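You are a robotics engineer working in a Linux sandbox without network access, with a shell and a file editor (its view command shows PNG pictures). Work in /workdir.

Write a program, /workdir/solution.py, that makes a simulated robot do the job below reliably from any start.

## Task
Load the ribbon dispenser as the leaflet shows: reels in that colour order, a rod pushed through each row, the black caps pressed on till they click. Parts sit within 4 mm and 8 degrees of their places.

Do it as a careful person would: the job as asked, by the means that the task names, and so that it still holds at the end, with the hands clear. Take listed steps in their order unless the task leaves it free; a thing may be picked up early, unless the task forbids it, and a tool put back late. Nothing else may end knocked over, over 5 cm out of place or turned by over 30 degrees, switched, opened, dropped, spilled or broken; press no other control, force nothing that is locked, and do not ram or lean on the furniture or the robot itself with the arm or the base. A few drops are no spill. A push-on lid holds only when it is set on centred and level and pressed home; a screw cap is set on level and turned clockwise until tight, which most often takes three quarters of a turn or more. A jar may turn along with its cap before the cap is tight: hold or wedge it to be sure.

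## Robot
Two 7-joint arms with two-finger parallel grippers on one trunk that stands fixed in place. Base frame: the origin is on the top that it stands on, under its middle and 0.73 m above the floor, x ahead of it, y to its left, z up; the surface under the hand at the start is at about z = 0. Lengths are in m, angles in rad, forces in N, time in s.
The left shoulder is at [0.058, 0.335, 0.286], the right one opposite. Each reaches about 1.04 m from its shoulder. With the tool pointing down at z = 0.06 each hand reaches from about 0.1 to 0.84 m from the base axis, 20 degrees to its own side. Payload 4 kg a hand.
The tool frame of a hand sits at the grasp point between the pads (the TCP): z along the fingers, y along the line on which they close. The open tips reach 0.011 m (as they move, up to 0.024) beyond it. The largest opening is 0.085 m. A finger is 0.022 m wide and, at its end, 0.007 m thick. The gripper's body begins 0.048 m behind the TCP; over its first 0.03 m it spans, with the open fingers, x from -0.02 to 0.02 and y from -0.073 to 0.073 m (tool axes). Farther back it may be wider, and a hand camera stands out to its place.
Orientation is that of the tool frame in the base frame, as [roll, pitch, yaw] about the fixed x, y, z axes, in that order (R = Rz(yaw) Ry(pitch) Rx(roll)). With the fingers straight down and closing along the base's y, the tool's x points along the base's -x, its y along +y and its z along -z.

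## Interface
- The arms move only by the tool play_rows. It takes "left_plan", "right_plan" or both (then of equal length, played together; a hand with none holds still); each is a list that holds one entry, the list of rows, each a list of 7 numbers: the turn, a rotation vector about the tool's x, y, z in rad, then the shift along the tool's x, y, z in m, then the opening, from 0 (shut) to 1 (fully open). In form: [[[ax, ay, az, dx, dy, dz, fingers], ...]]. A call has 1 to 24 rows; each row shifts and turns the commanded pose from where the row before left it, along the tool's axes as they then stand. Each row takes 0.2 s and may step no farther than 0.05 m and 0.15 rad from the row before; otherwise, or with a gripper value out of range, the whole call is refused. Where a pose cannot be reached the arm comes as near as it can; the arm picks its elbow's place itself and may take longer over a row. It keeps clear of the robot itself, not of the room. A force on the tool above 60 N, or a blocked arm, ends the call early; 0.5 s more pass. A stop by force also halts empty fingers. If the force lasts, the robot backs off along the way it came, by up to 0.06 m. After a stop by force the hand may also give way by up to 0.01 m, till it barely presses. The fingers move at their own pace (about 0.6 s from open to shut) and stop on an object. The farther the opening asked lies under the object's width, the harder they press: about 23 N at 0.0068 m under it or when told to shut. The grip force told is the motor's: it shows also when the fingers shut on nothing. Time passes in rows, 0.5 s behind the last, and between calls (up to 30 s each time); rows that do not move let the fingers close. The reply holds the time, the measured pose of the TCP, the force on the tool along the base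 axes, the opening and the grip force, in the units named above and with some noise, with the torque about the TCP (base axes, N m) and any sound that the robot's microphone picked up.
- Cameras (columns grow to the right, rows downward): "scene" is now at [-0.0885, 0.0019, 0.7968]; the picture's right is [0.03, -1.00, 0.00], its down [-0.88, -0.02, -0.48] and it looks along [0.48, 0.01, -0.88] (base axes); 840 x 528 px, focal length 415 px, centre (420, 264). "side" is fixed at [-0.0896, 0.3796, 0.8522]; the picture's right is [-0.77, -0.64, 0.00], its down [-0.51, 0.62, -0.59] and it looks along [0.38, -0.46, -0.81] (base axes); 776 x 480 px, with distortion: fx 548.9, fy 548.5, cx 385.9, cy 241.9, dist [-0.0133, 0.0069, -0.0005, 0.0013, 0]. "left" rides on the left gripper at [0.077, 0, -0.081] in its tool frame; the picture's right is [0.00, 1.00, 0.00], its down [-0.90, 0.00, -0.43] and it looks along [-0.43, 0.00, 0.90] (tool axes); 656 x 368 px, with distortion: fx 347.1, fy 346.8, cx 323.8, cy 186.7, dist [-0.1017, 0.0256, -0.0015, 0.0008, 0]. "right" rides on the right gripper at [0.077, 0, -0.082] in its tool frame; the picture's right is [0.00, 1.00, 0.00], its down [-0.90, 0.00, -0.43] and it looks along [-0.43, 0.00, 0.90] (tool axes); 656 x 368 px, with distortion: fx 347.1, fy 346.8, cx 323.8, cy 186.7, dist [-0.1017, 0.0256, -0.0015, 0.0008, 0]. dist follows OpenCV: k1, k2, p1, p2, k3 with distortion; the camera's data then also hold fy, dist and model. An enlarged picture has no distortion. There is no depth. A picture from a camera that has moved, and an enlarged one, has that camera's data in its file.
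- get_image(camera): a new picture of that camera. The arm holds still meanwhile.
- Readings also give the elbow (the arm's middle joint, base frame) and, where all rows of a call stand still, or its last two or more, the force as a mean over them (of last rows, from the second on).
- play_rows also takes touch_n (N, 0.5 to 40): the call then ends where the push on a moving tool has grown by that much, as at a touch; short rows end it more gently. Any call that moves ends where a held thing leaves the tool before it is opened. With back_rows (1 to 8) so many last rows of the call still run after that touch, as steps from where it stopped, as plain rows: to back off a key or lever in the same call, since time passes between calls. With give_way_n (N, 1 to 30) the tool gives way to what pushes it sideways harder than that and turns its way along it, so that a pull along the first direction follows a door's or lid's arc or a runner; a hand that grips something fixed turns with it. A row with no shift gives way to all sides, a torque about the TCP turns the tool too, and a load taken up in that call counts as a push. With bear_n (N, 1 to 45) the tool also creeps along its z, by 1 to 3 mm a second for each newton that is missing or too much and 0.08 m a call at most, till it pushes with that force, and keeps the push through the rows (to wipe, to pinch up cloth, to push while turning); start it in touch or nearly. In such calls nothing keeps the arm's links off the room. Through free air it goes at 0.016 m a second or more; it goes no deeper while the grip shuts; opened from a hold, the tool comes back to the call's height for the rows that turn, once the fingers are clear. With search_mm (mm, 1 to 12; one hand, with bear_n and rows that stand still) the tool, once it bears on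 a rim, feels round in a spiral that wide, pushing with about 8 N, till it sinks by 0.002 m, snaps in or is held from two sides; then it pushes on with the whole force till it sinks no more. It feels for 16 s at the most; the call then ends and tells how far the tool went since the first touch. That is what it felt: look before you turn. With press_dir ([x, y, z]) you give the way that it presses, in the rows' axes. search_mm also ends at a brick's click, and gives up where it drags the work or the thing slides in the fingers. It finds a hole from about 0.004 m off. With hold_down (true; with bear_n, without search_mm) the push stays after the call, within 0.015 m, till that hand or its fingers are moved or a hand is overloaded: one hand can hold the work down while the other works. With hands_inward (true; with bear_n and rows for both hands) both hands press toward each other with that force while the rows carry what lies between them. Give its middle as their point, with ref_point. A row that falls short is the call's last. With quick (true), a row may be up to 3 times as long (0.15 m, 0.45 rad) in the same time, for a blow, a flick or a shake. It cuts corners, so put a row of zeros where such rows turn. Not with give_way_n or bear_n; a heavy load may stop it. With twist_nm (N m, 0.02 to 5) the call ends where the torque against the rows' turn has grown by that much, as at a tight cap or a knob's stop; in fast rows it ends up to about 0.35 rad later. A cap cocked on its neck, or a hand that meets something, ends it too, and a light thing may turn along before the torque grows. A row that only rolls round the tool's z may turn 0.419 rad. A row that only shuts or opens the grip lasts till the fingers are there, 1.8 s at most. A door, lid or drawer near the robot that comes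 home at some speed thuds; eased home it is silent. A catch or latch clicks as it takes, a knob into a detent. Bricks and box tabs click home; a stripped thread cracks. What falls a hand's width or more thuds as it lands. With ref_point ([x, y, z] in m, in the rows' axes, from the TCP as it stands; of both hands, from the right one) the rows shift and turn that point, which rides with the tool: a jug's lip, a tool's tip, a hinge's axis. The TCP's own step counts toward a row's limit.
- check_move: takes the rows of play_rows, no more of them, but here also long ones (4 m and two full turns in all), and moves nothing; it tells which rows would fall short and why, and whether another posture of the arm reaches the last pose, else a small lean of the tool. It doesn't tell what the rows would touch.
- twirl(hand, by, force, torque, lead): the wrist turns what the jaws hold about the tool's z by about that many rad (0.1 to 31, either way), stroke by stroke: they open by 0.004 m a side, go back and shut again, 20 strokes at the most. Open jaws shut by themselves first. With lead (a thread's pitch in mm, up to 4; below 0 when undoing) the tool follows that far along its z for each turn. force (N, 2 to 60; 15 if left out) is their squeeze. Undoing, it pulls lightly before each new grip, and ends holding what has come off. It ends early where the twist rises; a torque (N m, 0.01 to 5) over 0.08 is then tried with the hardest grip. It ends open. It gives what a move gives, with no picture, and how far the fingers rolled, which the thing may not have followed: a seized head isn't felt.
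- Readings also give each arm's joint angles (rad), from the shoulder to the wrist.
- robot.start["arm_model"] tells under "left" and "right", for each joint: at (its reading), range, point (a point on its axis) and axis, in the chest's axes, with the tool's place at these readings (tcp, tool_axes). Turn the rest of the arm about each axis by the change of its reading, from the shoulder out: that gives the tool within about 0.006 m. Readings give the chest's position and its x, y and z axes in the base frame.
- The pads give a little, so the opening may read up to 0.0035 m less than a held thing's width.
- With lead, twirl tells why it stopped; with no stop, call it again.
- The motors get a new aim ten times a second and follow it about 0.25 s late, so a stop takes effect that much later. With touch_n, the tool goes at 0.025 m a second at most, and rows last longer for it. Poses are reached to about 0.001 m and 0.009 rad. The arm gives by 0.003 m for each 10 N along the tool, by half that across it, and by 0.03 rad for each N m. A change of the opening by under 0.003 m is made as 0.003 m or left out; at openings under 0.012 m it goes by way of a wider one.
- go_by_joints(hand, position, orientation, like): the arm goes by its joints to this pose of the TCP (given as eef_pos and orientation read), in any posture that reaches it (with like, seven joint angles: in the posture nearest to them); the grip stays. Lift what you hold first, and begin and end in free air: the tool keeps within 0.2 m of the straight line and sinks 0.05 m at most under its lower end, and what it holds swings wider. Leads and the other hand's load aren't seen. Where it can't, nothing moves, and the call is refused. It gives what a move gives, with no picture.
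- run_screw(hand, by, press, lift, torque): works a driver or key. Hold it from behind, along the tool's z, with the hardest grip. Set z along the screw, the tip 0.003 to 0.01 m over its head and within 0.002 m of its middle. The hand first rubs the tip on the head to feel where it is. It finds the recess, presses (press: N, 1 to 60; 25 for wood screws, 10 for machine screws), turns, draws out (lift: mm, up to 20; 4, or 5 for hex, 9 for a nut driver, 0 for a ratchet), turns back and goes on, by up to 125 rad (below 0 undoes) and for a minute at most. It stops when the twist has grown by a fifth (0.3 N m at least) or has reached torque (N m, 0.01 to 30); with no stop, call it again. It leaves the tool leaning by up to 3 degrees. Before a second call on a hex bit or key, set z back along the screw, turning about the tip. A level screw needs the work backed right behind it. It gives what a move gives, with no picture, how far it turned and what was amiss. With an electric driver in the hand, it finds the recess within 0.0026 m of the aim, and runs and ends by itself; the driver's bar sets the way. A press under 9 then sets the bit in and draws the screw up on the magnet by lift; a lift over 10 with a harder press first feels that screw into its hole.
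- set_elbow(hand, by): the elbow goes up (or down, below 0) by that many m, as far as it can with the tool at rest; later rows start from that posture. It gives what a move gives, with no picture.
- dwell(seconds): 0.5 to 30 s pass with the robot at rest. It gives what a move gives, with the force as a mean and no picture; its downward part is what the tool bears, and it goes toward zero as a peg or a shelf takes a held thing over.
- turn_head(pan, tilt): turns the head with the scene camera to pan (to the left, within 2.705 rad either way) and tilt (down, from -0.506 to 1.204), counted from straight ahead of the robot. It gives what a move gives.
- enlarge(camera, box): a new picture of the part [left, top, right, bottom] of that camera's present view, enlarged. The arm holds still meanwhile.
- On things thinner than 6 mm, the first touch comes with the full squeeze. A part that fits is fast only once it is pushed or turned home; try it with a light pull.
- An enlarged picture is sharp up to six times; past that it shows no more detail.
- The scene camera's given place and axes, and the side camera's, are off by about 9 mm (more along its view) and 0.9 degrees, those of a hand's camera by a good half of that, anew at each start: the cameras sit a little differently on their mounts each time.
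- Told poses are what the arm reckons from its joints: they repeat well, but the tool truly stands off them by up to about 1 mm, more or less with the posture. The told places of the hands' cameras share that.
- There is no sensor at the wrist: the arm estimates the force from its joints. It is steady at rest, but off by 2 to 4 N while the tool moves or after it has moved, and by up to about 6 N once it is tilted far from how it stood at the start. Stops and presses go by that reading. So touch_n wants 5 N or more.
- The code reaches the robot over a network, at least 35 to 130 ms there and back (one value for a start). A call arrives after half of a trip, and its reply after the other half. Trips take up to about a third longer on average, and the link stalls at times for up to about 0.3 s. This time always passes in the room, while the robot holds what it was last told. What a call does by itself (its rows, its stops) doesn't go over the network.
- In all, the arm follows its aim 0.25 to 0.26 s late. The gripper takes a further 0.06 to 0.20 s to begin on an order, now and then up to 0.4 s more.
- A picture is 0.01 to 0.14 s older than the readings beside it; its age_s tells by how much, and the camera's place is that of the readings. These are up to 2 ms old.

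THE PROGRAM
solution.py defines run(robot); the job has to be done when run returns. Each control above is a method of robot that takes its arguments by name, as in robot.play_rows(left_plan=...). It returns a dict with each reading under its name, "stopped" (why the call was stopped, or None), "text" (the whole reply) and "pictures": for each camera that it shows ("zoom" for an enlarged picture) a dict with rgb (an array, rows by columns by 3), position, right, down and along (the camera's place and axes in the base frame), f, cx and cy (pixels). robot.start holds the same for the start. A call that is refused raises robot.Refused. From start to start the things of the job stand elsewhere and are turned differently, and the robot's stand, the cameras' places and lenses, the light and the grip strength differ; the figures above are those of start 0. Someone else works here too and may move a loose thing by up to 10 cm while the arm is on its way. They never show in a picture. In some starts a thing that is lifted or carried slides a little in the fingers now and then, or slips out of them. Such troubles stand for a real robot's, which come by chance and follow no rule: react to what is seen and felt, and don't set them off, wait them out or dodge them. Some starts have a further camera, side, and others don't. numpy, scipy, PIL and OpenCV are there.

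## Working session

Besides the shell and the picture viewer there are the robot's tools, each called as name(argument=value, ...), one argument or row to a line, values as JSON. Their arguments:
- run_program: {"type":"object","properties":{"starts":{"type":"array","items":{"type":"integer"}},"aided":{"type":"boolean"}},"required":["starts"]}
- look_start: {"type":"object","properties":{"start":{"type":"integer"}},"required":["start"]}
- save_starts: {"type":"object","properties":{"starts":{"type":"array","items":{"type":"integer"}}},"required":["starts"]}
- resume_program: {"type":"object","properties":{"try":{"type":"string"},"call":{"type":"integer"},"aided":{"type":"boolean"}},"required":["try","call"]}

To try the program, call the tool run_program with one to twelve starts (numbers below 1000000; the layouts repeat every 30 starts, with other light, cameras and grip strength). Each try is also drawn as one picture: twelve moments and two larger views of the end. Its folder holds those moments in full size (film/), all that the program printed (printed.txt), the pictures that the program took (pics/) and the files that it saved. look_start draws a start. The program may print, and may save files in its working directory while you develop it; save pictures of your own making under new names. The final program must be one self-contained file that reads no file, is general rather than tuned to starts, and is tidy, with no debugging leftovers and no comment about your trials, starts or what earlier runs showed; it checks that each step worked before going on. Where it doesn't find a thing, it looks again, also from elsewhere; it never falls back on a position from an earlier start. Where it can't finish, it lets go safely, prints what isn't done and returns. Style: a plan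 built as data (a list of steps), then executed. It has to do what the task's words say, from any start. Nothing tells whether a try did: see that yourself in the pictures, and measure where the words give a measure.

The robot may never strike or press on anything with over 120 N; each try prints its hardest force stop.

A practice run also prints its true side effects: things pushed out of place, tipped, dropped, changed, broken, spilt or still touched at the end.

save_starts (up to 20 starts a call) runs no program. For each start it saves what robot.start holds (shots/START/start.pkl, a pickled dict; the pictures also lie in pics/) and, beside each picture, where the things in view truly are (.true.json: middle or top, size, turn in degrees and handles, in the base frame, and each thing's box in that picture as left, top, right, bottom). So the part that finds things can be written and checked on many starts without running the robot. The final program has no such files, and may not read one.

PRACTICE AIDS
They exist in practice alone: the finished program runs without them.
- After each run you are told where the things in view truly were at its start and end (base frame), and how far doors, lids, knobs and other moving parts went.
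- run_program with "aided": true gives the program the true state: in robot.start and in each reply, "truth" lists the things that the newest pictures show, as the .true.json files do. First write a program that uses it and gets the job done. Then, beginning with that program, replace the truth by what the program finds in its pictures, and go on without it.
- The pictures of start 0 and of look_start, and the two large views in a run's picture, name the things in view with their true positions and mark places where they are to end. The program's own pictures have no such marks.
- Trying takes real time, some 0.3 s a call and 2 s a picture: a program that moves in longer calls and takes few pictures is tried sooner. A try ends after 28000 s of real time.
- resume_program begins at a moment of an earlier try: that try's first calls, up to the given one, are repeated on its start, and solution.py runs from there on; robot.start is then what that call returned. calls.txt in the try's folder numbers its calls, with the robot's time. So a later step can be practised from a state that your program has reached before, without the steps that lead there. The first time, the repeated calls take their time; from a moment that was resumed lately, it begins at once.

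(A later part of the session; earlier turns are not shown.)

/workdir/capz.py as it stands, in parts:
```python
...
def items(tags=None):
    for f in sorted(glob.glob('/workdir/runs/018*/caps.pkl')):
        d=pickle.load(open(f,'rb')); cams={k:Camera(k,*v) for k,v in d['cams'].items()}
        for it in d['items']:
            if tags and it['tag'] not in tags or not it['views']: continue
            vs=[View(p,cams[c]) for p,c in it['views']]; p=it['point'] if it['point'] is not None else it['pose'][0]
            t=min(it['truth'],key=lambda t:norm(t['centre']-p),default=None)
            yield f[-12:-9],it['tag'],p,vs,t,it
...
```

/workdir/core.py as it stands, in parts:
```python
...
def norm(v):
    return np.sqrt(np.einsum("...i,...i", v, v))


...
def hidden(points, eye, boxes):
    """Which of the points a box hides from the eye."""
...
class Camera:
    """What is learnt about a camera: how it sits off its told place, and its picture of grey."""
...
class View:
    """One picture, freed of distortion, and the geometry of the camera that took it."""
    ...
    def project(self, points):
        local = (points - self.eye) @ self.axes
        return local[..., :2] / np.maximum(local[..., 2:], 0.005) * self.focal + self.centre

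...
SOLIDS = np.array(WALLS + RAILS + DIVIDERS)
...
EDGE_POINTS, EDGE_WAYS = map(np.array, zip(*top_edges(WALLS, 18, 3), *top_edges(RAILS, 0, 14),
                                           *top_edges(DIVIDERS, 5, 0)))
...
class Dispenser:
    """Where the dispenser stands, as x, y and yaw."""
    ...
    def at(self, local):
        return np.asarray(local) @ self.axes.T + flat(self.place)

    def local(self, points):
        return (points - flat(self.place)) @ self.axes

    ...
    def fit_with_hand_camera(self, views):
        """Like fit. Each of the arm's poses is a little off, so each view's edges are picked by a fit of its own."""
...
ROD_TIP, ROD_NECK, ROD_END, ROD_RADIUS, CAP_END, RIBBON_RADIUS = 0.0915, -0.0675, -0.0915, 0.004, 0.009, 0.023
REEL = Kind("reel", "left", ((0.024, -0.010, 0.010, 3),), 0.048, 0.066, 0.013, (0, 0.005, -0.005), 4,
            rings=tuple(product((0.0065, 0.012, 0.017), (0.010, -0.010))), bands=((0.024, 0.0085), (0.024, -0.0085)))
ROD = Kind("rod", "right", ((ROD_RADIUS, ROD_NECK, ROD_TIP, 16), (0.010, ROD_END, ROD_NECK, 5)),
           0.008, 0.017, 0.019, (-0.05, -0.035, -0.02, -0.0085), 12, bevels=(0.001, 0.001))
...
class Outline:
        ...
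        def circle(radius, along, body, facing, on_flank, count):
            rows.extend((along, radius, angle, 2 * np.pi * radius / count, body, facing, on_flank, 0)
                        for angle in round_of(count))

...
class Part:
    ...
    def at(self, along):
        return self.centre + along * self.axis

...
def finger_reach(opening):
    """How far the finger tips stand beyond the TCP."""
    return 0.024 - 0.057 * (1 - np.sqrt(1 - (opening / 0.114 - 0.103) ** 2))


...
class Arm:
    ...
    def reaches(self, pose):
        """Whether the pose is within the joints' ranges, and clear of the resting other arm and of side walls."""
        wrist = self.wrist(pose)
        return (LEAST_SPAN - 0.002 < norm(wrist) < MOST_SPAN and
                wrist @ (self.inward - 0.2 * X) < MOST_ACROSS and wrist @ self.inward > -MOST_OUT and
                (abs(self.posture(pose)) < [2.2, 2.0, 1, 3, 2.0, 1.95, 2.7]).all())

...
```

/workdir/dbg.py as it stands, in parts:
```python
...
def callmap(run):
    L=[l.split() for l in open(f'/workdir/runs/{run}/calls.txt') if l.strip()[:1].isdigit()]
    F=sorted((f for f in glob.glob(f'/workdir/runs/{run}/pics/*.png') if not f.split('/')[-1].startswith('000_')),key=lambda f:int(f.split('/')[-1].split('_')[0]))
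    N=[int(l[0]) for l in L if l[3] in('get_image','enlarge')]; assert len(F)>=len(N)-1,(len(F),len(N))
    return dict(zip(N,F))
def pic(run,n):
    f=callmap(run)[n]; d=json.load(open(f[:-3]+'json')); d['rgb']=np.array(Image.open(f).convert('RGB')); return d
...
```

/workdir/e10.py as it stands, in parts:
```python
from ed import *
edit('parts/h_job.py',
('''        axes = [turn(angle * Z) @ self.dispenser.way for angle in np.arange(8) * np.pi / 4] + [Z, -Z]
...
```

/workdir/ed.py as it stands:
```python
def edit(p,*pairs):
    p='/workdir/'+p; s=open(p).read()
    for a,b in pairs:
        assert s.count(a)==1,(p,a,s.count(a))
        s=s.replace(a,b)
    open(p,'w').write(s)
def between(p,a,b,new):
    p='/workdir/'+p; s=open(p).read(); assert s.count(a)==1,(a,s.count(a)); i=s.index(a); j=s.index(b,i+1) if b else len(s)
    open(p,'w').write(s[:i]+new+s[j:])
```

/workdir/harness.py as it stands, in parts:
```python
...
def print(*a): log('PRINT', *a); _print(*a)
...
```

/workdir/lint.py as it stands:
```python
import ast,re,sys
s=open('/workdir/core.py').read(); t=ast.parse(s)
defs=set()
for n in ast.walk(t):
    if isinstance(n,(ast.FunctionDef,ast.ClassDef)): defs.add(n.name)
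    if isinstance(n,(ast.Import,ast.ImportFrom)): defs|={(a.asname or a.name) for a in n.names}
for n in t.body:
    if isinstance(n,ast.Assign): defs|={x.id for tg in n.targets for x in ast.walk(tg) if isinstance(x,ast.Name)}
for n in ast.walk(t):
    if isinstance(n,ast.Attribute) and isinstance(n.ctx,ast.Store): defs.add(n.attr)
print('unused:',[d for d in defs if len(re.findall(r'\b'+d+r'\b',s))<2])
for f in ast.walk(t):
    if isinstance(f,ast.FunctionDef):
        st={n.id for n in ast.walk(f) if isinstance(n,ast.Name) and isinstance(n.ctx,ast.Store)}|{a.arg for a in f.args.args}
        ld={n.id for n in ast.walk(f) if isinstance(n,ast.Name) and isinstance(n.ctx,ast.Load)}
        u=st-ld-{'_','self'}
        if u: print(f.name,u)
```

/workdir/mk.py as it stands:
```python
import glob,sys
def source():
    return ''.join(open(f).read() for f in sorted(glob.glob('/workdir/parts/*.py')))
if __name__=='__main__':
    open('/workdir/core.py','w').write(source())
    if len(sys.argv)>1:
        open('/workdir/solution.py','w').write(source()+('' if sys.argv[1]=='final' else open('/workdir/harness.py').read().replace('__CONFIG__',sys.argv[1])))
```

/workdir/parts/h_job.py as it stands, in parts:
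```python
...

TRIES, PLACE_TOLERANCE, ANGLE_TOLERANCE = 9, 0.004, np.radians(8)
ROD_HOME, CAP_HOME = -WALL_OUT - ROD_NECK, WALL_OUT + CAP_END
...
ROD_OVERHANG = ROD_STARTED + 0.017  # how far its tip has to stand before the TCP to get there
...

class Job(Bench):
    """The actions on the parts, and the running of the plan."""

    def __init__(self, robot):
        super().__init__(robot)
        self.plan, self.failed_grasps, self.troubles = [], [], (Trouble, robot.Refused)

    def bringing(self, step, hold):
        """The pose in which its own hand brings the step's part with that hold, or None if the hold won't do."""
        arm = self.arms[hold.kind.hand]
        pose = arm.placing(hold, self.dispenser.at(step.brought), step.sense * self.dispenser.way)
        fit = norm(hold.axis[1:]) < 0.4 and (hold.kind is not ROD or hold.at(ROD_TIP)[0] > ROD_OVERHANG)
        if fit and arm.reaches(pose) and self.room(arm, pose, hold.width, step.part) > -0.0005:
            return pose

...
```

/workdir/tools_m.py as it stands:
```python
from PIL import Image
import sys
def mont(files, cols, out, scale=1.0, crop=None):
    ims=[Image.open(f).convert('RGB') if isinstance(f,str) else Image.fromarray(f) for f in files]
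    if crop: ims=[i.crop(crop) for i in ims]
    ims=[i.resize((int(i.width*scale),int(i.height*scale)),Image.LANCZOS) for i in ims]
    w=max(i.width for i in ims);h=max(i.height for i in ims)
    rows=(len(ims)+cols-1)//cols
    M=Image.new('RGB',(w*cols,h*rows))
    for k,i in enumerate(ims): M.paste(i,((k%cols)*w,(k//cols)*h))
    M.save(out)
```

View /workdir/v.png

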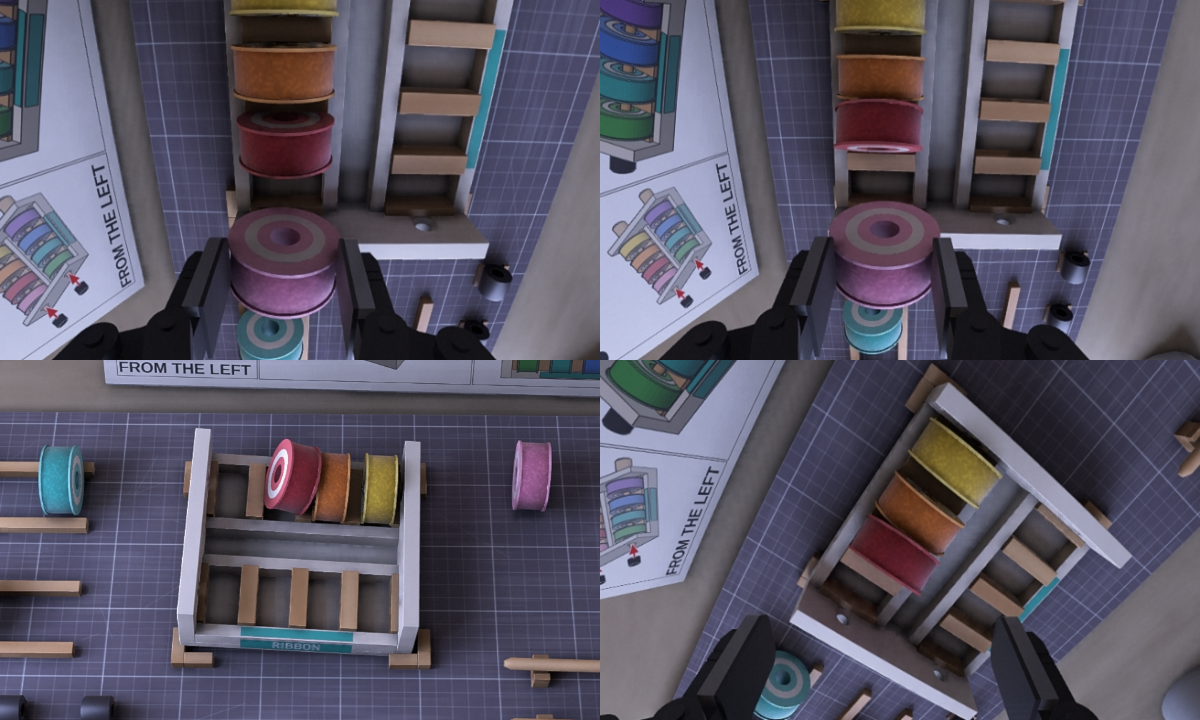

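```bash
cd /workdir; python3 - <<'E'
from ed import *
edit('parts/h_job.py',("""        fit = norm(hold.axis[1:]) < 0.4 and (hold.kind is not ROD or hold.at(ROD_TIP)[0] > ROD_OVERHANG)
        if fit and arm.reaches(pose)""","""        if serves(hold) and arm.reaches(pose)"""),
("""class Job(Bench):""","""def serves(hold):
    \"\"\"Whether a part can be fitted with that hold: about level, a rod's tip far out, a reel well within the pads.\"\"\"
    short = hold.kind is ROD and hold.at(ROD_TIP)[0] < ROD_OVERHANG
    loose = hold.kind is REEL and hold.centre[2] > finger_reach(REEL.width) - 0.002
    return norm(hold.axis[1:]) < 0.4 and not short and not loose


class Job(Bench):"""))
E
awk '/STEP black/{f=1} f' runs/053_start35516/log.txt | grep -v -E "shows_done|squeeze|ELBOW|   fit " | cut -c1-135 | head -70
```

```text
STEP black cap of the far row try 1 call 343 t 564.7 real 420 cpu 83
   sightings [344, 345] black cap 0.55[216 104  28] 0.50[216 157  28] 0.41[ 262 -110   28] 0.39[283 -23  28]
   sightings [344, 345] black cap 0.56[216 104  28] 0.51[216 158  28] 0.41[ 262 -110   28] 0.41[283 -16  28]
   inspect [349, 353] black cap score 0.56 at [220.8 105.7  18.7] axis [0.0, -1.0, 0.03] 
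   GRASP black cap axis [1.0, 0.0, -0.0] tilt 0.03 room 4.9
   feel left 357 calls 1 True [ 0.5  0.3 -0. ] F [ 2.  -0.5  1.3] w 33.6
   DROP black far
   TROUBLE call 364 the black cap slipped out of the fingers goal [329.4 106.4 110.1] off [0.6 0.  0.3] joints [0.39, 0.5, -0.39, 2.0, 
PRINT black cap of the far row: the black cap slipped out of the fingers
STEP black cap of the far row try 2 call 369 t 613.2 real 464 cpu 99
   inspect [373, 377] black cap score 0.47 at [331.8 136.4  20.5] axis [0.3, 0.95, 0.01] 
   GRASP black cap axis [-1.0, -0.0, -0.0] tilt 0.30 room -0.0
   feel left 381 calls 3 False [ 1.9 -0.9  3.7] F [ 1.2 -1.2  2. ] w 33.6
PRINT black cap of the far row: something is in the way to the black cap
STEP black cap of the far row try 3 call 389 t 647.9 real 493 cpu 107
   inspect [393, 397] black cap score 0.43 at [331.7 135.9  21.3] axis [0.3, 0.95, 0.01] 
   sightings [398] black cap 0.39[375 130  28] 0.39[330 135  28] 0.38[376 159  28] 0.35[419 225  28]
   inspect [401, 405] black cap score 0.25 at [376.2 144.4  11.9] axis [-0.98, -0.01, -0.21] 
   sightings [409, 410] black cap 0.53[216 159  28] 0.41[283 -16  28] 0.39[ 261 -110   28] 0.37[327 134  28]
   sightings [409, 410] black cap 0.50[216 158  28] 0.40[283 -16  28] 0.40[ 261 -110   28] 0.38[283  17  28]
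   inspect [414, 418] black cap score 0.58 at [221.2 160.2  20.5] axis [-0.0, -1.0, 0.03] 
   GRASP black cap axis [1.0, -0.0, -0.0] tilt 0.10 room 4.2
   feel left 421 calls 1 True [ 0.3 -0.1 -0.3] F [ 0.8 -0.6 -0.1] w 34.4
   feel right 428 calls 1 True [-0.2 -0.1  0. ] F [-1.3 -0.4  2. ] w 0.0
   feel right 429 calls 1 True [ 0.9 -6.3  0.1] F [-1.3 -1.9  0.3] w 0.0
   check_hold [431] black cap score 0.51 at [373.3 100.2  43. ] axis [-0.0, -1.0, 0.04] 
   feel left 433 calls 1 True [0.3 1.  0.7] F [1.8 3.2 0.4] w 18.8
   feel left 437 calls 1 True [ 0.  -0.7 -0.2] F [ 2.  -1.7  0. ] w 0.0
   feel left 438 calls 1 True [0.4 1.1 0.3] F [ 0.6  2.4 -0.1] w 0.0
   call 443 heard snap stopped None
STEP black cap of the near row try 1 call 453 t 757.5 real 599 cpu 121
   sightings [454, 455] black cap 0.40[283 -16  28] 0.37[327 135  28] 0.37[263  26  28] 0.35[ 253 -183   28]
   sightings [454, 455] black cap 0.40[283 -16  28] 0.39[ 259 -109   28] 0.38[327 135  28] 0.38[263  26  28]
   inspect [459, 464] black cap score 0.35 at [302.2 -43.1  20.3] axis [0.13, 0.99, -0.08] 
   inspect [467, 471] black cap score 0.35 at [269.4 -89.6  33. ] axis [-0.0, -0.92, -0.4] 
   inspect [474, 478] black cap score 0.46 at [331.6 136.   20.9] axis [0.3, 0.95, 0.01] 
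   GRASP black cap axis [-1.0, -0.0, -0.0] tilt 0.30 room -0.3
   feel left 481 calls 3 False [ 0.8 -0.4  3.7] F [-0.4 -0.7  1.6] w 34.0
PRINT black cap of the near row: something is in the way to the black cap
STEP black cap of the near row try 2 call 489 t 810.1 real 650 cpu 137
   inspect [493, 497] black cap score 0.48 at [331.7 136.1  20.5] axis [0.3, 0.95, 0.01] 
   sightings [498] black cap 0.41[376 158  28] 0.37[376 131  28] 0.36[419 136  28] 0.35[333 134  28]
   inspect [501, 505] black cap score 0.25 at [376.1 155.2  12.1] axis [-0.98, 0.0, -0.2] 
   sightings [508, 509] black cap 0.41[ 262 -110   28] 0.38[283 -23  28] 0.37[283  17  28] 0.35[338  33  28]
   sightings [508, 509] black cap 0.41[ 262 -109   28] 0.38[283 -23  28] 0.37[283  17  28] 0.36[339  33  28]
   inspect [513, 518] black cap score 0.40 at [272.6 -84.8  23.1] axis [0.01, -0.92, -0.4] 
   inspect [521, 525] black cap score 0.40 at [295.8 -39.5  19.1] axis [-0.1, 0.98, 0.15] 
   inspect [528, 532] black cap score 0.35 at [287.2 -11.6  30.8] axis [0.04, -0.99, -0.11] 
   sightings [533, 534, 535, 536, 537, 538] black cap 0.49[423 -37  28] 0.47[462  92  28] 0.41[289 228  28] 0.40[385  80  28]
   inspect [541, 545] black cap score 0.28 at [381.5 -43.3  21.4] axis [-0.19, -0.58, -0.79] 
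   inspect [548, 552] black cap score 0.23 at [489.1  93.5  43.5] axis [-0.92, 0.01, -0.39] 
   inspect [548, 552] black cap score 0.25 at [503.2  86.7  -0.8] axis [-0.95, -0.0, -0.32] 
   inspect [555, 559] black cap score 0.23 at [280.7 221.3  17.6] axis [0.02, 0.99, 0.12] 
   sightings [561] black cap 0.41[373 146  28] 0.38[279 140  28] 0.37[384  60  28] 0.35[323 139  28]
   inspect [564, 568] black cap score 0.26 at [376.2 144.9  12.1] axis [-0.98, -0.0, -0.21] 
   inspect [571, 575] black cap score 0.24 at [281.2 143.7  12.6] axis [-0.98, -0.0, -0.21] 
   inspect [579, 585] black cap score 0.50 at [373.9  63.2  39.6] axis [-0.01, -1.0, 0.03] 
   sightings [588] black cap 0.43[364  58  28] 0.42[383 167  28] 0.42[383 261  28] 0.42[427 189  28]
   inspect [592, 597] black cap score 0.51 at [374.1  63.2  39.9] axis [0.0, -1.0, 0.03] 
   inspect [601, 605] black cap score 0.27 at [375.9 166.2  11.6] axis [-0.99, -0.01, -0.16] 
   inspect [608, 612] black cap score 0.24 at [376.5 258.8  24.1] axis [0.94, 0.02, -0.34] 
   sightings [615] black cap 0.38[311 -77  28] 0.37[284 -39  28] 0.35[263  24  28] 0.34[ 279 -103   28]
   inspect [619, 624] black cap score 0.40 at [298.7 -48.1  27. ] axis [0.01, 1.0, -0.01] 
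   inspect [628, 632] black cap score 0.35 at [299.3 -36.8  25.2] axis [0.14, 0.97, 0.22] 
   inspect [635, 639] black cap score 0.30 at [296.8  25.1  34.4] axis [0.06, 0.96, 0.26] 
   sightings [642] black cap 0.37[378 -78  28] 0.32[280 -36  28] 0.30[333 133  28] 0.29[293  38  28]
   inspect [646, 651] black cap score 0.38 at [370.7 -88.4  32. ] axis [0.03, -1.0, 0.06] 
   inspect [656, 660] black cap score 0.40 at [300.4 -32.   13.2] axis [-0.15, 0.96, 0.23] 
   inspect [663, 667] black cap score 0.46 at [331.6 136.   21. ] axis [0.3, 0.95, 0.02] 
   sightings [672] black cap 0.39[ 214 -183   28] 0.35[ 271 -112   28] 0.31[ 469 -236   28] 0.29[ 469 -266   28]
```

```bash
cd /workdir; python3 - <<'E'
from ed import *
edit('parts/h_job.py',("TRIES, PLACE_TOLERANCE, ANGLE_TOLERANCE = 9,","TRIES, PLACE_TOLERANCE, ANGLE_TOLERANCE = 12,"))
E
python3 mk.py >/dev/null; python3 lint.py; awk 'length>120' parts/*.py; python3 mk.py final; cp solution.py final_v2.py; rm -rf parts_bak_v2; cp -r parts parts_bak_v2; wc -l solution.py; grep -n -E "harness|open\(|pickle|truth|LOG" solution.py; tail -14 solution.py
```

```text
unused: ['run']
1766 solution.py
                arm.go(arm.aim.raised(0.2))


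def run(robot):
    job = Job(robot)
    try:
        job.persist(job.ready_arms)
        job.persist(job.calibrate)
        job.execute(make_plan(job.persist(job.read_leaflet)))
        print("Done: the dispenser is loaded.")
    except Exception as trouble:
        job.give_up()
        print(f"Stopped: {trouble}")
        print("Not done:", ", ".join(map(str, job.undone())) or ("the last check" if job.plan else "the whole job"))
```

run_program(
  starts=[41000,41033,41066,41099,41132,41165,41198,41231,41264,41297],
)

```text
start 41000: the program ran to its end; ended at 577 s after 355 calls; force stops 0; side effects: none; picture: runs/054_start41000/film.png
truly, at the start (base frame, m): green ribbon reel middle [0.292, 0.346, 0.036], turned 0.0 degrees; teal ribbon reel middle [0.387, 0.19, 0.036], turned 0.0 degrees; blue ribbon reel middle [0.292, 0.242, 0.036], turned 0.0 degrees; purple ribbon reel middle [0.387, 0.294, 0.036], turned 0.0 degrees; wooden rod middle [0.253, -0.188, 0.027], turned -157.0 degrees; pink ribbon reel middle [0.292, 0.294, 0.036], turned 0.0 degrees; red ribbon reel middle [0.387, 0.346, 0.036], turned 0.0 degrees; orange ribbon reel middle [0.292, 0.19, 0.036], turned 0.0 degrees; yellow ribbon reel middle [0.387, 0.242, 0.036], turned 0.0 degrees; wooden rod middle [0.211, -0.188, 0.027], turned -157.0 degrees; black end cap middle [0.222, 0.154, 0.022], turned 0.0 degrees; black end cap middle [0.222, 0.209, 0.022], turned 0.0 degrees; ribbon dispenser middle [0.335, 0.03, 0.036], turned -90.0 degrees; ribbon work board middle [0.325, 0.03, 0.013], turned -90.0 degrees; ribbon leaflet middle [0.587, 0.106, 0.133], turned -88.0 degrees
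truly, at the end (base frame, m): green ribbon reel middle [0.294, 0.079, 0.042], turned -180.0 degrees; teal ribbon reel middle [0.296, 0.046, 0.042], turned 0.0 degrees; blue ribbon reel middle [0.296, 0.015, 0.042], turned 0.0 degrees; purple ribbon reel middle [0.296, -0.017, 0.042], turned 0.0 degrees; wooden rod middle [0.375, 0.024, 0.041], turned -180.0 degrees; pink ribbon reel middle [0.374, 0.079, 0.042], turned -180.0 degrees; red ribbon reel middle [0.376, 0.047, 0.042], turned 0.0 degrees; orange ribbon reel middle [0.376, 0.015, 0.042], turned 0.0 degrees; yellow ribbon reel middle [0.376, -0.017, 0.042], turned 0.0 degrees; wooden rod middle [0.295, 0.024, 0.041], turned -180.0 degrees; black end cap middle [0.295, 0.113, 0.041], turned 0.0 degrees; black end cap middle [0.375, 0.113, 0.041], turned 3.0 degrees
Done: the dispenser is loaded.

start 41033: the program ran to its end; ended at 596 s after 365 calls; force stops 0; side effects: none; picture: runs/054_start41033/film.png
truly, at the start (base frame, m): green ribbon reel middle [0.292, 0.346, 0.036], turned 0.0 degrees; teal ribbon reel middle [0.387, 0.19, 0.036], turned 0.0 degrees; blue ribbon reel middle [0.292, 0.242, 0.036], turned 0.0 degrees; purple ribbon reel middle [0.387, 0.294, 0.036], turned 0.0 degrees; wooden rod middle [0.253, -0.187, 0.027], turned -157.0 degrees; pink ribbon reel middle [0.292, 0.294, 0.036], turned 0.0 degrees; red ribbon reel middle [0.387, 0.346, 0.036], turned 0.0 degrees; orange ribbon reel middle [0.292, 0.19, 0.036], turned 0.0 degrees; yellow ribbon reel middle [0.387, 0.242, 0.036], turned 0.0 degrees; wooden rod middle [0.211, -0.188, 0.027], turned -157.0 degrees; black end cap middle [0.222, 0.154, 0.022], turned 0.0 degrees; black end cap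 middle [0.222, 0.209, 0.022], turned 0.0 degrees; ribbon dispenser middle [0.335, 0.03, 0.036], turned -90.0 degrees; ribbon work board middle [0.325, 0.03, 0.013], turned -90.0 degrees; ribbon leaflet middle [0.594, 0.041, 0.133], turned -92.0 degrees
truly, at the end (base frame, m): green ribbon reel middle [0.295, 0.079, 0.042], turned 0.0 degrees; teal ribbon reel middle [0.295, 0.046, 0.042], turned 0.0 degrees; blue ribbon reel middle [0.295, 0.015, 0.042], turned 0.0 degrees; purple ribbon reel middle [0.295, -0.017, 0.042], turned 0.0 degrees; wooden rod middle [0.374, 0.024, 0.041], turned -180.0 degrees; pink ribbon reel middle [0.375, 0.079, 0.042], turned 0.0 degrees; red ribbon reel middle [0.375, 0.047, 0.042], turned 0.0 degrees; orange ribbon reel middle [0.374, 0.015, 0.042], turned 0.0 degrees; yellow ribbon reel middle [0.375, -0.017, 0.042], turned 0.0 degrees; wooden rod middle [0.294, 0.024, 0.041], turned -180.0 degrees; black end cap middle [0.374, 0.113, 0.041], turned 1.0 degrees; black end cap middle [0.294, 0.113, 0.041], turned 18.0 degrees
black cap of the near row: the black cap slipped out of the fingers
Done: the dispenser is loaded.

start 41066: the program ran to its end; ended at 1398 s after 891 calls; force stops 0; side effects: none; picture: runs/054_start41066/film.png
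truly, at the start (base frame, m): green ribbon reel middle [0.292, 0.296, 0.036], turned 0.0 degrees; teal ribbon reel middle [0.387, 0.14, 0.036], turned 0.0 degrees; blue ribbon reel middle [0.292, 0.192, 0.036], turned 0.0 degrees; purple ribbon reel middle [0.387, 0.244, 0.036], turned 0.0 degrees; wooden rod middle [0.253, -0.238, 0.027], turned -157.0 degrees; pink ribbon reel middle [0.292, 0.244, 0.036], turned 0.0 degrees; red ribbon reel middle [0.387, 0.296, 0.036], turned 0.0 degrees; orange ribbon reel middle [0.292, 0.14, 0.036], turned 0.0 degrees; yellow ribbon reel middle [0.387, 0.192, 0.036], turned 0.0 degrees; wooden rod middle [0.211, -0.238, 0.027], turned -157.0 degrees; black end cap middle [0.222, 0.104, 0.022], turned 0.0 degrees; black end cap middle [0.222, 0.159, 0.022], turned 0.0 degrees; ribbon dispenser middle [0.335, -0.02, 0.036], turned -90.0 degrees; ribbon work board middle [0.325, -0.02, 0.013], turned -90.0 degrees; ribbon leaflet middle [0.588, -0.086, 0.133], turned -90.0 degrees
truly, at the end (base frame, m): green ribbon reel middle [0.296, 0.027, 0.042], turned -1.0 degrees; teal ribbon reel middle [0.044, 0.046, 0.024], turned -62.0 degrees; blue ribbon reel middle [0.295, -0.037, 0.042], turned 0.0 degrees; purple ribbon reel middle [0.294, -0.068, 0.042], turned 0.0 degrees; wooden rod middle [0.253, -0.238, 0.027], turned -170.0 degrees; pink ribbon reel middle [0.375, 0.027, 0.042], turned -1.0 degrees; red ribbon reel middle [0.376, -0.005, 0.042], turned 0.0 degrees; orange ribbon reel middle [0.374, -0.036, 0.042], turned 0.0 degrees; yellow ribbon reel middle [0.375, -0.069, 0.042], turned 0.0 degrees; wooden rod middle [0.211, -0.238, 0.027], turned -170.0 degrees; black end cap middle [0.222, 0.104, 0.022],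 turned 0.0 degrees; black end cap middle [0.222, 0.159, 0.022], turned 0.0 degrees
teal reel of the near row: the teal reel slipped out of the fingers
teal reel of the near row: the teal reel is nowhere to be seen
teal reel of the near row: the teal reel is nowhere to be seen
teal reel of the near row: the teal reel is nowhere to be seen
teal reel of the near row: the teal reel is nowhere to be seen
teal reel of the near row: the teal reel is nowhere to be seen
teal reel of the near row: the teal reel is nowhere to be seen
teal reel of the near row: the teal reel is nowhere to be seen
teal reel of the near row: the teal reel is nowhere to be seen
teal reel of the near row: the teal reel is nowhere to be seen
teal reel of the near row: the teal reel is nowhere to be seen
teal reel of the near row: the teal reel is nowhere to be seen
Stopped: the teal reel of the near row failed 12 times
Not done: teal reel of the near row, wood rod of the far row, wood rod of the near row, black cap of the far row, black cap of the near row

start 41099: the program ran to its end; ended at 417 s after 266 calls; force stops 0; side effects: none; picture: runs/054_start41099/film.png
truly, at the start (base frame, m): green ribbon reel middle [0.242, 0.296, 0.036], turned 0.0 degrees; teal ribbon reel middle [0.337, 0.14, 0.036], turned 0.0 degrees; blue ribbon reel middle [0.242, 0.192, 0.036], turned 0.0 degrees; purple ribbon reel middle [0.337, 0.244, 0.036], turned 0.0 degrees; wooden rod middle [0.203, -0.238, 0.027], turned -157.0 degrees; pink ribbon reel middle [0.242, 0.244, 0.036], turned 0.0 degrees; red ribbon reel middle [0.337, 0.296, 0.036], turned 0.0 degrees; orange ribbon reel middle [0.242, 0.14, 0.036], turned 0.0 degrees; yellow ribbon reel middle [0.337, 0.192,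 0.036], turned 0.0 degrees; wooden rod middle [0.161, -0.238, 0.027], turned -157.0 degrees; black end cap middle [0.172, 0.104, 0.022], turned 0.0 degrees; black end cap middle [0.172, 0.159, 0.022], turned 0.0 degrees; ribbon leaflet middle [0.554, -0.055, 0.133], turned -88.0 degrees; ribbon dispenser middle [0.285, -0.02, 0.036], turned -90.0 degrees; ribbon work board middle [0.275, -0.02, 0.013], turned -90.0 degrees
truly, at the end (base frame, m): green ribbon reel middle [0.244, 0.028, 0.042], turned 179.0 degrees; teal ribbon reel middle [0.245, -0.004, 0.042], turned 0.0 degrees; blue ribbon reel middle [0.246, -0.035, 0.042], turned 0.0 degrees; purple ribbon reel middle [0.245, -0.067, 0.042], turned 0.0 degrees; wooden rod middle [0.325, -0.025, 0.041], turned -180.0 degrees; pink ribbon reel middle [0.324, 0.029, 0.042], turned -180.0 degrees; red ribbon reel middle [0.325, -0.003, 0.042], turned 0.0 degrees; orange ribbon reel middle [0.324, -0.035, 0.042], turned 0.0 degrees; yellow ribbon reel middle [0.325, -0.067, 0.042], turned 0.0 degrees; wooden rod middle [0.244, -0.206, 0.019], turned 178.0 degrees; black end cap middle [0.172, 0.104, 0.022], turned 0.0 degrees; black end cap middle [0.172, 0.159, 0.022], turned 0.0 degrees; ribbon dispenser middle [0.285, -0.02, 0.036], turned -90.0 degrees; ribbon work board middle [0.275, -0.02, 0.013], turned -90.0 degrees; ribbon leaflet middle [0.554, -0.055, 0.133], turned -88.0 degrees
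wood rod of the near row: the wood rod can't be made out in the fingers
Once more: there is no free spot for the wood rod
Once more: there is no free spot for the wood rod
Stopped: there is no free spot for the wood rod
Not done: wood rod of the near row, black cap of the far row, black cap of the near row

start 41132: the program ran to its end; ended at 165 s after 102 calls; force stops 0; side effects: none; picture: runs/054_start41132/film.png
truly, at the start (base frame, m): green ribbon reel middle [0.242, 0.296, 0.036], turned 0.0 degrees; teal ribbon reel middle [0.337, 0.14, 0.036], turned 0.0 degrees; blue ribbon reel middle [0.242, 0.192, 0.036], turned 0.0 degrees; purple ribbon reel middle [0.337, 0.244, 0.036], turned 0.0 degrees; wooden rod middle [0.203, -0.238, 0.027], turned -157.0 degrees; pink ribbon reel middle [0.242, 0.244, 0.036], turned 0.0 degrees; red ribbon reel middle [0.337, 0.296, 0.036], turned 0.0 degrees; orange ribbon reel middle [0.242, 0.14, 0.036], turned 0.0 degrees; yellow ribbon reel middle [0.337, 0.192, 0.036], turned 0.0 degrees; wooden rod middle [0.161, -0.238, 0.027], turned -157.0 degrees; black end cap middle [0.172, 0.104, 0.022], turned 0.0 degrees; black end cap middle [0.172, 0.159, 0.022], turned 0.0 degrees; ribbon leaflet middle [0.558, 0.0, 0.133], turned -89.0 degrees; ribbon dispenser middle [0.285, -0.02, 0.036], turned -90.0 degrees; ribbon work board middle [0.275, -0.02, 0.013], turned -90.0 degrees
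truly, at the end (base frame, m): green ribbon reel middle [0.242, 0.296, 0.036], turned 0.0 degrees; teal ribbon reel middle [0.337, 0.14, 0.036], turned 0.0 degrees; blue ribbon reel middle [0.242, 0.192, 0.036], turned 0.0 degrees; purple ribbon reel middle [0.337, 0.244, 0.036], turned 0.0 degrees; wooden rod middle [0.203, -0.238, 0.027], turned -157.0 degrees; pink ribbon reel middle [0.242, 0.244, 0.036], turned 0.0 degrees; red ribbon reel middle [0.337, 0.296, 0.036], turned 0.0 degrees; orange ribbon reel middle [0.242, 0.14, 0.036], turned 0.0 degrees; yellow ribbon reel middle [0.337, 0.192, 0.036], turned 0.0 degrees; wooden rod middle [0.161, -0.238, 0.027], turned -157.0 degrees; black end cap middle [0.172, 0.104, 0.022], turned 0.0 degrees; black end cap middle [0.172, 0.159, 0.022], turned 0.0 degrees
Once more: the hands' cameras don't agree where the dispenser is
Once more: the hands' cameras don't agree where the dispenser is
Stopped: the hands' cameras don't agree where the dispenser is
Not done: the whole job

start 41165: the program ran to its end; ended at 556 s after 344 calls; force stops 0; side effects: none; picture: runs/054_start41165/film.png
truly, at the start (base frame, m): green ribbon reel middle [0.292, 0.346, 0.036], turned 0.0 degrees; teal ribbon reel middle [0.387, 0.19, 0.036], turned 0.0 degrees; blue ribbon reel middle [0.292, 0.242, 0.036], turned 0.0 degrees; purple ribbon reel middle [0.387, 0.294, 0.036], turned 0.0 degrees; wooden rod middle [0.253, -0.188, 0.027], turned -157.0 degrees; pink ribbon reel middle [0.292, 0.294, 0.036], turned 0.0 degrees; red ribbon reel middle [0.387, 0.346, 0.036], turned 0.0 degrees; orange ribbon reel middle [0.292, 0.19, 0.036], turned 0.0 degrees; yellow ribbon reel middle [0.387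, 0.242, 0.036], turned 0.0 degrees; wooden rod middle [0.211, -0.188, 0.027], turned -157.0 degrees; black end cap middle [0.222, 0.154, 0.022], turned 0.0 degrees; black end cap middle [0.222, 0.209, 0.022], turned 0.0 degrees; ribbon dispenser middle [0.335, 0.03, 0.036], turned -90.0 degrees; ribbon work board middle [0.325, 0.03, 0.013], turned -90.0 degrees; ribbon leaflet middle [0.601, 0.055, 0.133], turned -89.0 degrees
truly, at the end (base frame, m): green ribbon reel middle [0.293, 0.078, 0.042], turned -180.0 degrees; teal ribbon reel middle [0.295, 0.046, 0.042], turned 0.0 degrees; blue ribbon reel middle [0.295, 0.014, 0.042], turned 0.0 degrees; purple ribbon reel middle [0.295, -0.018, 0.042], turned 0.0 degrees; wooden rod middle [0.374, 0.024, 0.041], turned -180.0 degrees; pink ribbon reel middle [0.373, 0.078, 0.042], turned -180.0 degrees; red ribbon reel middle [0.375, 0.046, 0.042], turned 0.0 degrees; orange ribbon reel middle [0.375, 0.014, 0.042], turned 0.0 degrees; yellow ribbon reel middle [0.375, -0.018, 0.042], turned 0.0 degrees; wooden rod middle [0.294, 0.024, 0.041], turned -180.0 degrees; black end cap middle [0.374, 0.113, 0.041], turned 0.0 degrees; black end cap middle [0.294, 0.112, 0.041], turned 1.0 degrees
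Done: the dispenser is loaded.

start 41198: the program ran to its end; ended at 584 s after 347 calls; force stops 0; side effects: none; picture: runs/054_start41198/film.png
truly, at the start (base frame, m): green ribbon reel middle [0.292, 0.246, 0.036], turned 0.0 degrees; teal ribbon reel middle [0.387, 0.09, 0.036], turned 0.0 degrees; blue ribbon reel middle [0.292, 0.142, 0.036], turned 0.0 degrees; purple ribbon reel middle [0.387, 0.194, 0.036], turned 0.0 degrees; wooden rod middle [0.253, -0.288, 0.027], turned -157.0 degrees; pink ribbon reel middle [0.292, 0.194, 0.036], turned 0.0 degrees; red ribbon reel middle [0.387, 0.246, 0.036], turned 0.0 degrees; orange ribbon reel middle [0.292, 0.09, 0.036], turned 0.0 degrees; yellow ribbon reel middle [0.387, 0.142, 0.036], turned 0.0 degrees; wooden rod middle [0.211, -0.288, 0.027], turned -157.0 degrees; black end cap middle [0.222, 0.054, 0.022], turned 0.0 degrees; black end cap middle [0.222, 0.109, 0.022], turned 0.0 degrees; ribbon leaflet middle [0.59, -0.088, 0.133], turned -89.0 degrees; ribbon dispenser middle [0.335, -0.07, 0.036], turned -90.0 degrees; ribbon work board middle [0.325, -0.07, 0.013], turned -90.0 degrees
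truly, at the end (base frame, m): green ribbon reel middle [0.296, -0.022, 0.042], turned 0.0 degrees; teal ribbon reel middle [0.296, -0.055, 0.042], turned 0.0 degrees; blue ribbon reel middle [0.296, -0.086, 0.042], turned 0.0 degrees; purple ribbon reel middle [0.296, -0.118, 0.042], turned 0.0 degrees; wooden rod middle [0.375, -0.075, 0.041], turned -180.0 degrees; pink ribbon reel middle [0.375, -0.022, 0.042], turned 0.0 degrees; red ribbon reel middle [0.374, -0.054, 0.042], turned 1.0 degrees; orange ribbon reel middle [0.375, -0.085, 0.042], turned 1.0 degrees; yellow ribbon reel middle [0.376, -0.117, 0.042], turned 0.0 degrees; wooden rod middle [0.295, -0.075, 0.041], turned -180.0 degrees; black end cap middle [0.375, 0.014, 0.041], turned 0.0 degrees; black end cap middle [0.294, 0.013, 0.041], turned 0.0 degrees
Done: the dispenser is loaded.

start 41231: the program ran to its end; ended at 594 s after 356 calls; force stops 0; side effects: none; picture: runs/054_start41231/film.png
truly, at the start (base frame, m): green ribbon reel middle [0.242, 0.296, 0.036], turned 0.0 degrees; teal ribbon reel middle [0.337, 0.14, 0.036], turned 0.0 degrees; blue ribbon reel middle [0.242, 0.192, 0.036], turned 0.0 degrees; purple ribbon reel middle [0.337, 0.244, 0.036], turned 0.0 degrees; wooden rod middle [0.203, -0.238, 0.027], turned -157.0 degrees; pink ribbon reel middle [0.242, 0.244, 0.036], turned 0.0 degrees; red ribbon reel middle [0.337, 0.296, 0.036], turned 0.0 degrees; orange ribbon reel middle [0.242, 0.14, 0.036], turned 0.0 degrees; yellow ribbon reel middle [0.337, 0.192, 0.036], turned 0.0 degrees; wooden rod middle [0.161, -0.238, 0.027], turned -157.0 degrees; black end cap middle [0.172, 0.104, 0.022], turned 0.0 degrees; black end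 cap middle [0.172, 0.159, 0.022], turned 0.0 degrees; ribbon leaflet middle [0.532, -0.029, 0.133], turned -89.0 degrees; ribbon dispenser middle [0.285, -0.02, 0.036], turned -90.0 degrees; ribbon work board middle [0.275, -0.02, 0.013], turned -90.0 degrees
truly, at the end (base frame, m): green ribbon reel middle [0.244, 0.029, 0.042], turned -180.0 degrees; teal ribbon reel middle [0.245, -0.003, 0.042], turned 0.0 degrees; blue ribbon reel middle [0.243, -0.035, 0.042], turned -180.0 degrees; purple ribbon reel middle [0.246, -0.068, 0.042], turned 0.0 degrees; wooden rod middle [0.325, -0.025, 0.041], turned -180.0 degrees; pink ribbon reel middle [0.324, 0.028, 0.042], turned -180.0 degrees; red ribbon reel middle [0.326, -0.003, 0.042], turned 0.0 degrees; orange ribbon reel middle [0.325, -0.035, 0.042], turned 0.0 degrees; yellow ribbon reel middle [0.325, -0.067, 0.042], turned 0.0 degrees; wooden rod middle [0.244, -0.025, 0.041], turned -180.0 degrees; black end cap middle [0.244, 0.064, 0.041], turned 0.0 degrees; black end cap middle [0.324, 0.064, 0.041], turned 0.0 degrees
Done: the dispenser is loaded.

start 41264: the program ran to its end; ended at 565 s after 353 calls; force stops 0; side effects: none; picture: runs/054_start41264/film.png
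truly, at the start (base frame, m): green ribbon reel middle [0.242, 0.296, 0.036], turned 0.0 degrees; teal ribbon reel middle [0.337, 0.14, 0.036], turned 0.0 degrees; blue ribbon reel middle [0.242, 0.192, 0.036], turned 0.0 degrees; purple ribbon reel middle [0.337, 0.244, 0.036], turned 0.0 degrees; wooden rod middle [0.203, -0.238, 0.027], turned -157.0 degrees; pink ribbon reel middle [0.242, 0.244, 0.036], turned 0.0 degrees; red ribbon reel middle [0.337, 0.296, 0.036], turned 0.0 degrees; orange ribbon reel middle [0.242, 0.14, 0.036], turned 0.0 degrees; yellow ribbon reel middle [0.337, 0.192, 0.036], turned 0.0 degrees; wooden rod middle [0.161, -0.238, 0.027], turned -157.0 degrees; black end cap middle [0.172, 0.104, 0.022], turned 0.0 degrees; black end cap middle [0.172, 0.159, 0.022], turned 0.0 degrees; ribbon leaflet middle [0.556, -0.02, 0.133], turned -88.0 degrees; ribbon dispenser middle [0.285, -0.02, 0.036], turned -90.0 degrees; ribbon work board middle [0.275, -0.02, 0.013], turned -90.0 degrees
truly, at the end (base frame, m): green ribbon reel middle [0.244, 0.029, 0.042], turned -180.0 degrees; teal ribbon reel middle [0.246, -0.003, 0.042], turned 0.0 degrees; blue ribbon reel middle [0.244, -0.035, 0.042], turned 180.0 degrees; purple ribbon reel middle [0.246, -0.067, 0.042], turned 0.0 degrees; wooden rod middle [0.325, -0.024, 0.041], turned -180.0 degrees; pink ribbon reel middle [0.324, 0.029, 0.042], turned 180.0 degrees; red ribbon reel middle [0.326, -0.003, 0.042], turned 0.0 degrees; orange ribbon reel middle [0.326, -0.035, 0.042], turned 0.0 degrees; yellow ribbon reel middle [0.326, -0.067, 0.042], turned 0.0 degrees; wooden rod middle [0.245, -0.025, 0.041], turned -180.0 degrees; black end cap middle [0.245, 0.064, 0.041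], turned 0.0 degrees; black end cap middle [0.325, 0.064, 0.041], turned 0.0 degrees
Done: the dispenser is loaded.

start 41297: the program ran to its end; ended at 573 s after 349 calls; force stops 0; side effects: none; picture: runs/054_start41297/film.png
truly, at the start (base frame, m): green ribbon reel middle [0.242, 0.296, 0.036], turned 0.0 degrees; teal ribbon reel middle [0.337, 0.14, 0.036], turned 0.0 degrees; blue ribbon reel middle [0.242, 0.192, 0.036], turned 0.0 degrees; purple ribbon reel middle [0.337, 0.244, 0.036], turned 0.0 degrees; wooden rod middle [0.203, -0.238, 0.027], turned -157.0 degrees; pink ribbon reel middle [0.242, 0.244, 0.036], turned 0.0 degrees; red ribbon reel middle [0.337, 0.296, 0.036], turned 0.0 degrees; orange ribbon reel middle [0.242, 0.14, 0.036], turned 0.0 degrees; yellow ribbon reel middle [0.337, 0.192, 0.036], turned 0.0 degrees; wooden rod middle [0.161, -0.238, 0.027], turned -157.0 degrees; black end cap middle [0.172, 0.104, 0.022], turned 0.0 degrees; black end cap middle [0.172, 0.159, 0.022], turned 0.0 degrees; ribbon leaflet middle [0.553, 0.059, 0.133], turned -90.0 degrees; ribbon dispenser middle [0.285, -0.02, 0.036], turned -90.0 degrees; ribbon work board middle [0.275, -0.02, 0.013], turned -90.0 degrees
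truly, at the end (base frame, m): green ribbon reel middle [0.244, 0.029, 0.042], turned -180.0 degrees; teal ribbon reel middle [0.246, -0.004, 0.042], turned 0.0 degrees; blue ribbon reel middle [0.245, -0.035, 0.042], turned 180.0 degrees; purple ribbon reel middle [0.246, -0.067, 0.042], turned 0.0 degrees; wooden rod middle [0.325, -0.025, 0.041], turned -180.0 degrees; pink ribbon reel middle [0.325, 0.029, 0.042], turned 180.0 degrees; red ribbon reel middle [0.326, -0.003, 0.042], turned 0.0 degrees; orange ribbon reel middle [0.326, -0.035, 0.042], turned 0.0 degrees; yellow ribbon reel middle [0.326, -0.067, 0.042], turned 0.0 degrees; wooden rod middle [0.245, -0.025, 0.041], turned -180.0 degrees; black end cap middle [0.245, 0.064, 0.041], turned 0.0 degrees; black end cap middle [0.325, 0.064, 0.041], turned 0.0 degrees
Done: the dispenser is loaded.
```

```bash
cd /workdir; cat t35.py; cat > t41.py <<'E'
from dbg import *
import sys
run=sys.argv[1]
L=[l.split() for l in open(f'runs/{run}/calls.txt') if l[:1].isdigit()]
M=callmap(run); names={n:f.split('_')[-1][:-4] for n,f in M.items()}
print({n:k for n,k in names.items() if n<40})
R=[n for n in names if names[n]=='right'][:5]; Lf=[n for n in names if names[n]=='left'][:5]
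ims=[]
for side,N in(('right',R),('left',Lf)):
    cam=Camera(side); V=[View(pic(run,n),cam) for n in N]
    for x,y in product((0,0.025,-0.025),repeat=2):
        cam.mount=np.zeros(6); g=Dispenser([float(sys.argv[2])+x,float(sys.argv[3])+y,0]); a=g.fit_with_hand_camera(V); print(side,x,y,'%.2f'%a,g.place*1000,cam.mount*1000)
        if x==0 and y==0:
            for v in V[:3]:
                im=np.uint8(v.rgb).copy()
                for p in v.project(g.at(EDGE_POINTS[~hidden(EDGE_POINTS,g.local(v.eye),SOLIDS)])): cv2.circle(im,tuple(int(c) for c in p),1,(0,255,0),-1)
                ims.append(im)
        if x==0.025: break
mont(ims,3,'v.png',0.65)
E
python3 t41.py 054_start41132 0.285 -0.02
```

```text
from dbg import *
def calibrate(run):
    """offline calibration from the pictures of a run"""
    M=callmap(run); N=sorted(M); cams={k:Camera(k) for k in('scene','left','right')}
    ov=View(pic(run,N[0]),cams['scene']); g=dispenser_guesses(ov)[0]; D=Dispenser(g); D.fit([View(pic(run,N[1]),cams['scene'])],(0.012,0.008,0.004,0.002,0.001),0.02)
    view=View(pic(run,N[2]),cams['scene']); ray=view.ray(view.project(D.at(AXLE_Z*Z)))
    for side in('right','left'):
        V=[View(pic(run,n),cams[side]) for n in N if side in M[n]][:5]; F=Dispenser(D.place); a=F.fit_with_hand_camera(V); cams[side].grey=F.grey(V)
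    cams['scene'].mount[3:]+=rotvec(swing(ray,F.at(AXLE_Z*Z)-view.eye))@view.told_axes
    F.fit([view],(0.004,0.003,0.002,0.001,0.001),0,HEAD_MOUNT); cams['scene'].grey=F.grey([view])
    return cams,F
def pose_of(v,seat=(0.077,0,-0.082)):
    C=np.array([[0,1,0],[-0.90,0,-0.43],[-0.43,0,0.90]]).T; u,_,vt=np.linalg.svd(C); C=u@vt
    R=v.told_axes@C.T; return Pose(v.told_eye-R@seat,R)
def hold_match(views,pose,guess):
    closing=pose.R[:,1]
    def between_pads(states):
        aside=(states[:,:3]-pose.p)@closing
        return np.column_stack([states[:,:3]-np.outer(aside-np.clip(aside,-0.001,0.001),closing),squared(states[:,3:]@pose.R)@pose.R.T])
    states=np.concatenate([poses_near(guess.centre,s,guess.axis,s/guess.kind.reach,1000) for s in(0.002,0.006,0.012)])
    return guess.match(views,states,between_pads)
if __name__=='__main__':
    run='042_start21166'; cams,D=calibrate(run); print(D.place*1000,{k:c.mount*1000 for k,c in cams.items()})
    ims=[]
    for a,b in((213,214),(236,237),(251,252),(258,259)):
        V=[View(pic(run,a),cams['right']),View(pic(run,b),cams['scene'])]; P=pose_of(V[0])
        guess=Part(ROD,'wood',P.at(np.array([0.0085,0,0.019])),P.R[:,0])
        for views in (V,V,V,V[:1],V[1:]):
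            s=hold_match(views,P,guess); print(a,len(views),'%.2f'%s.score,'hold',(s.centre-P.p)@P.R*1000,np.round(s.axis@P.R,3).tolist(),'tip',D.local(s.at(ROD_TIP))*1000,'mid',D.local(s.centre)*1000)
            if views is V: keep=s
        ims+=[draw(keep,v,520) for v in V]
    mont(ims,4,'v.png')
{6: 'scene', 7: 'zoom', 8: 'zoom', 10: 'right', 12: 'right', 15: 'right', 17: 'right', 19: 'right', 24: 'left', 26: 'left', 29: 'left', 31: 'left', 33: 'left', 38: 'scene', 39: 'zoom'}
right 0 0 0.70 [285.1 -19.8  -0. ] [ -1.5   2.4 -11.6 -13.6 -12.3   4.8]
right 0 0.025 0.18 [307.5 -12.   11.5] [ 23.6 111.7  28.6 500.3 -23.   -4.5]
right 0 -0.025 0.36 [285.  -51.4  -1.8] [ -1.4   6.6 -10.7   7.4 -13.2   7.5]
right 0.025 0 0.71 [285.2 -19.8  -0.1] [ -1.5   2.3 -11.6 -13.8 -12.3   4.8]
left 0 0 0.78 [285.  -21.   -1.8] [ 2.   0.2 -3.1  3.9 -4.1 -3.7]
left 0 0.025 0.77 [285.  -20.9  -1.8] [ 2.   0.2 -3.1  4.  -4.2 -3.8]
left 0 -0.025 0.78 [285. -21.  -2.] [ 2.   0.2 -3.1  3.7 -4.3 -3.7]
left 0.025 0 0.78 [285.  -20.9  -1.9] [ 2.   0.2 -3.1  3.8 -4.2 -3.6]
```

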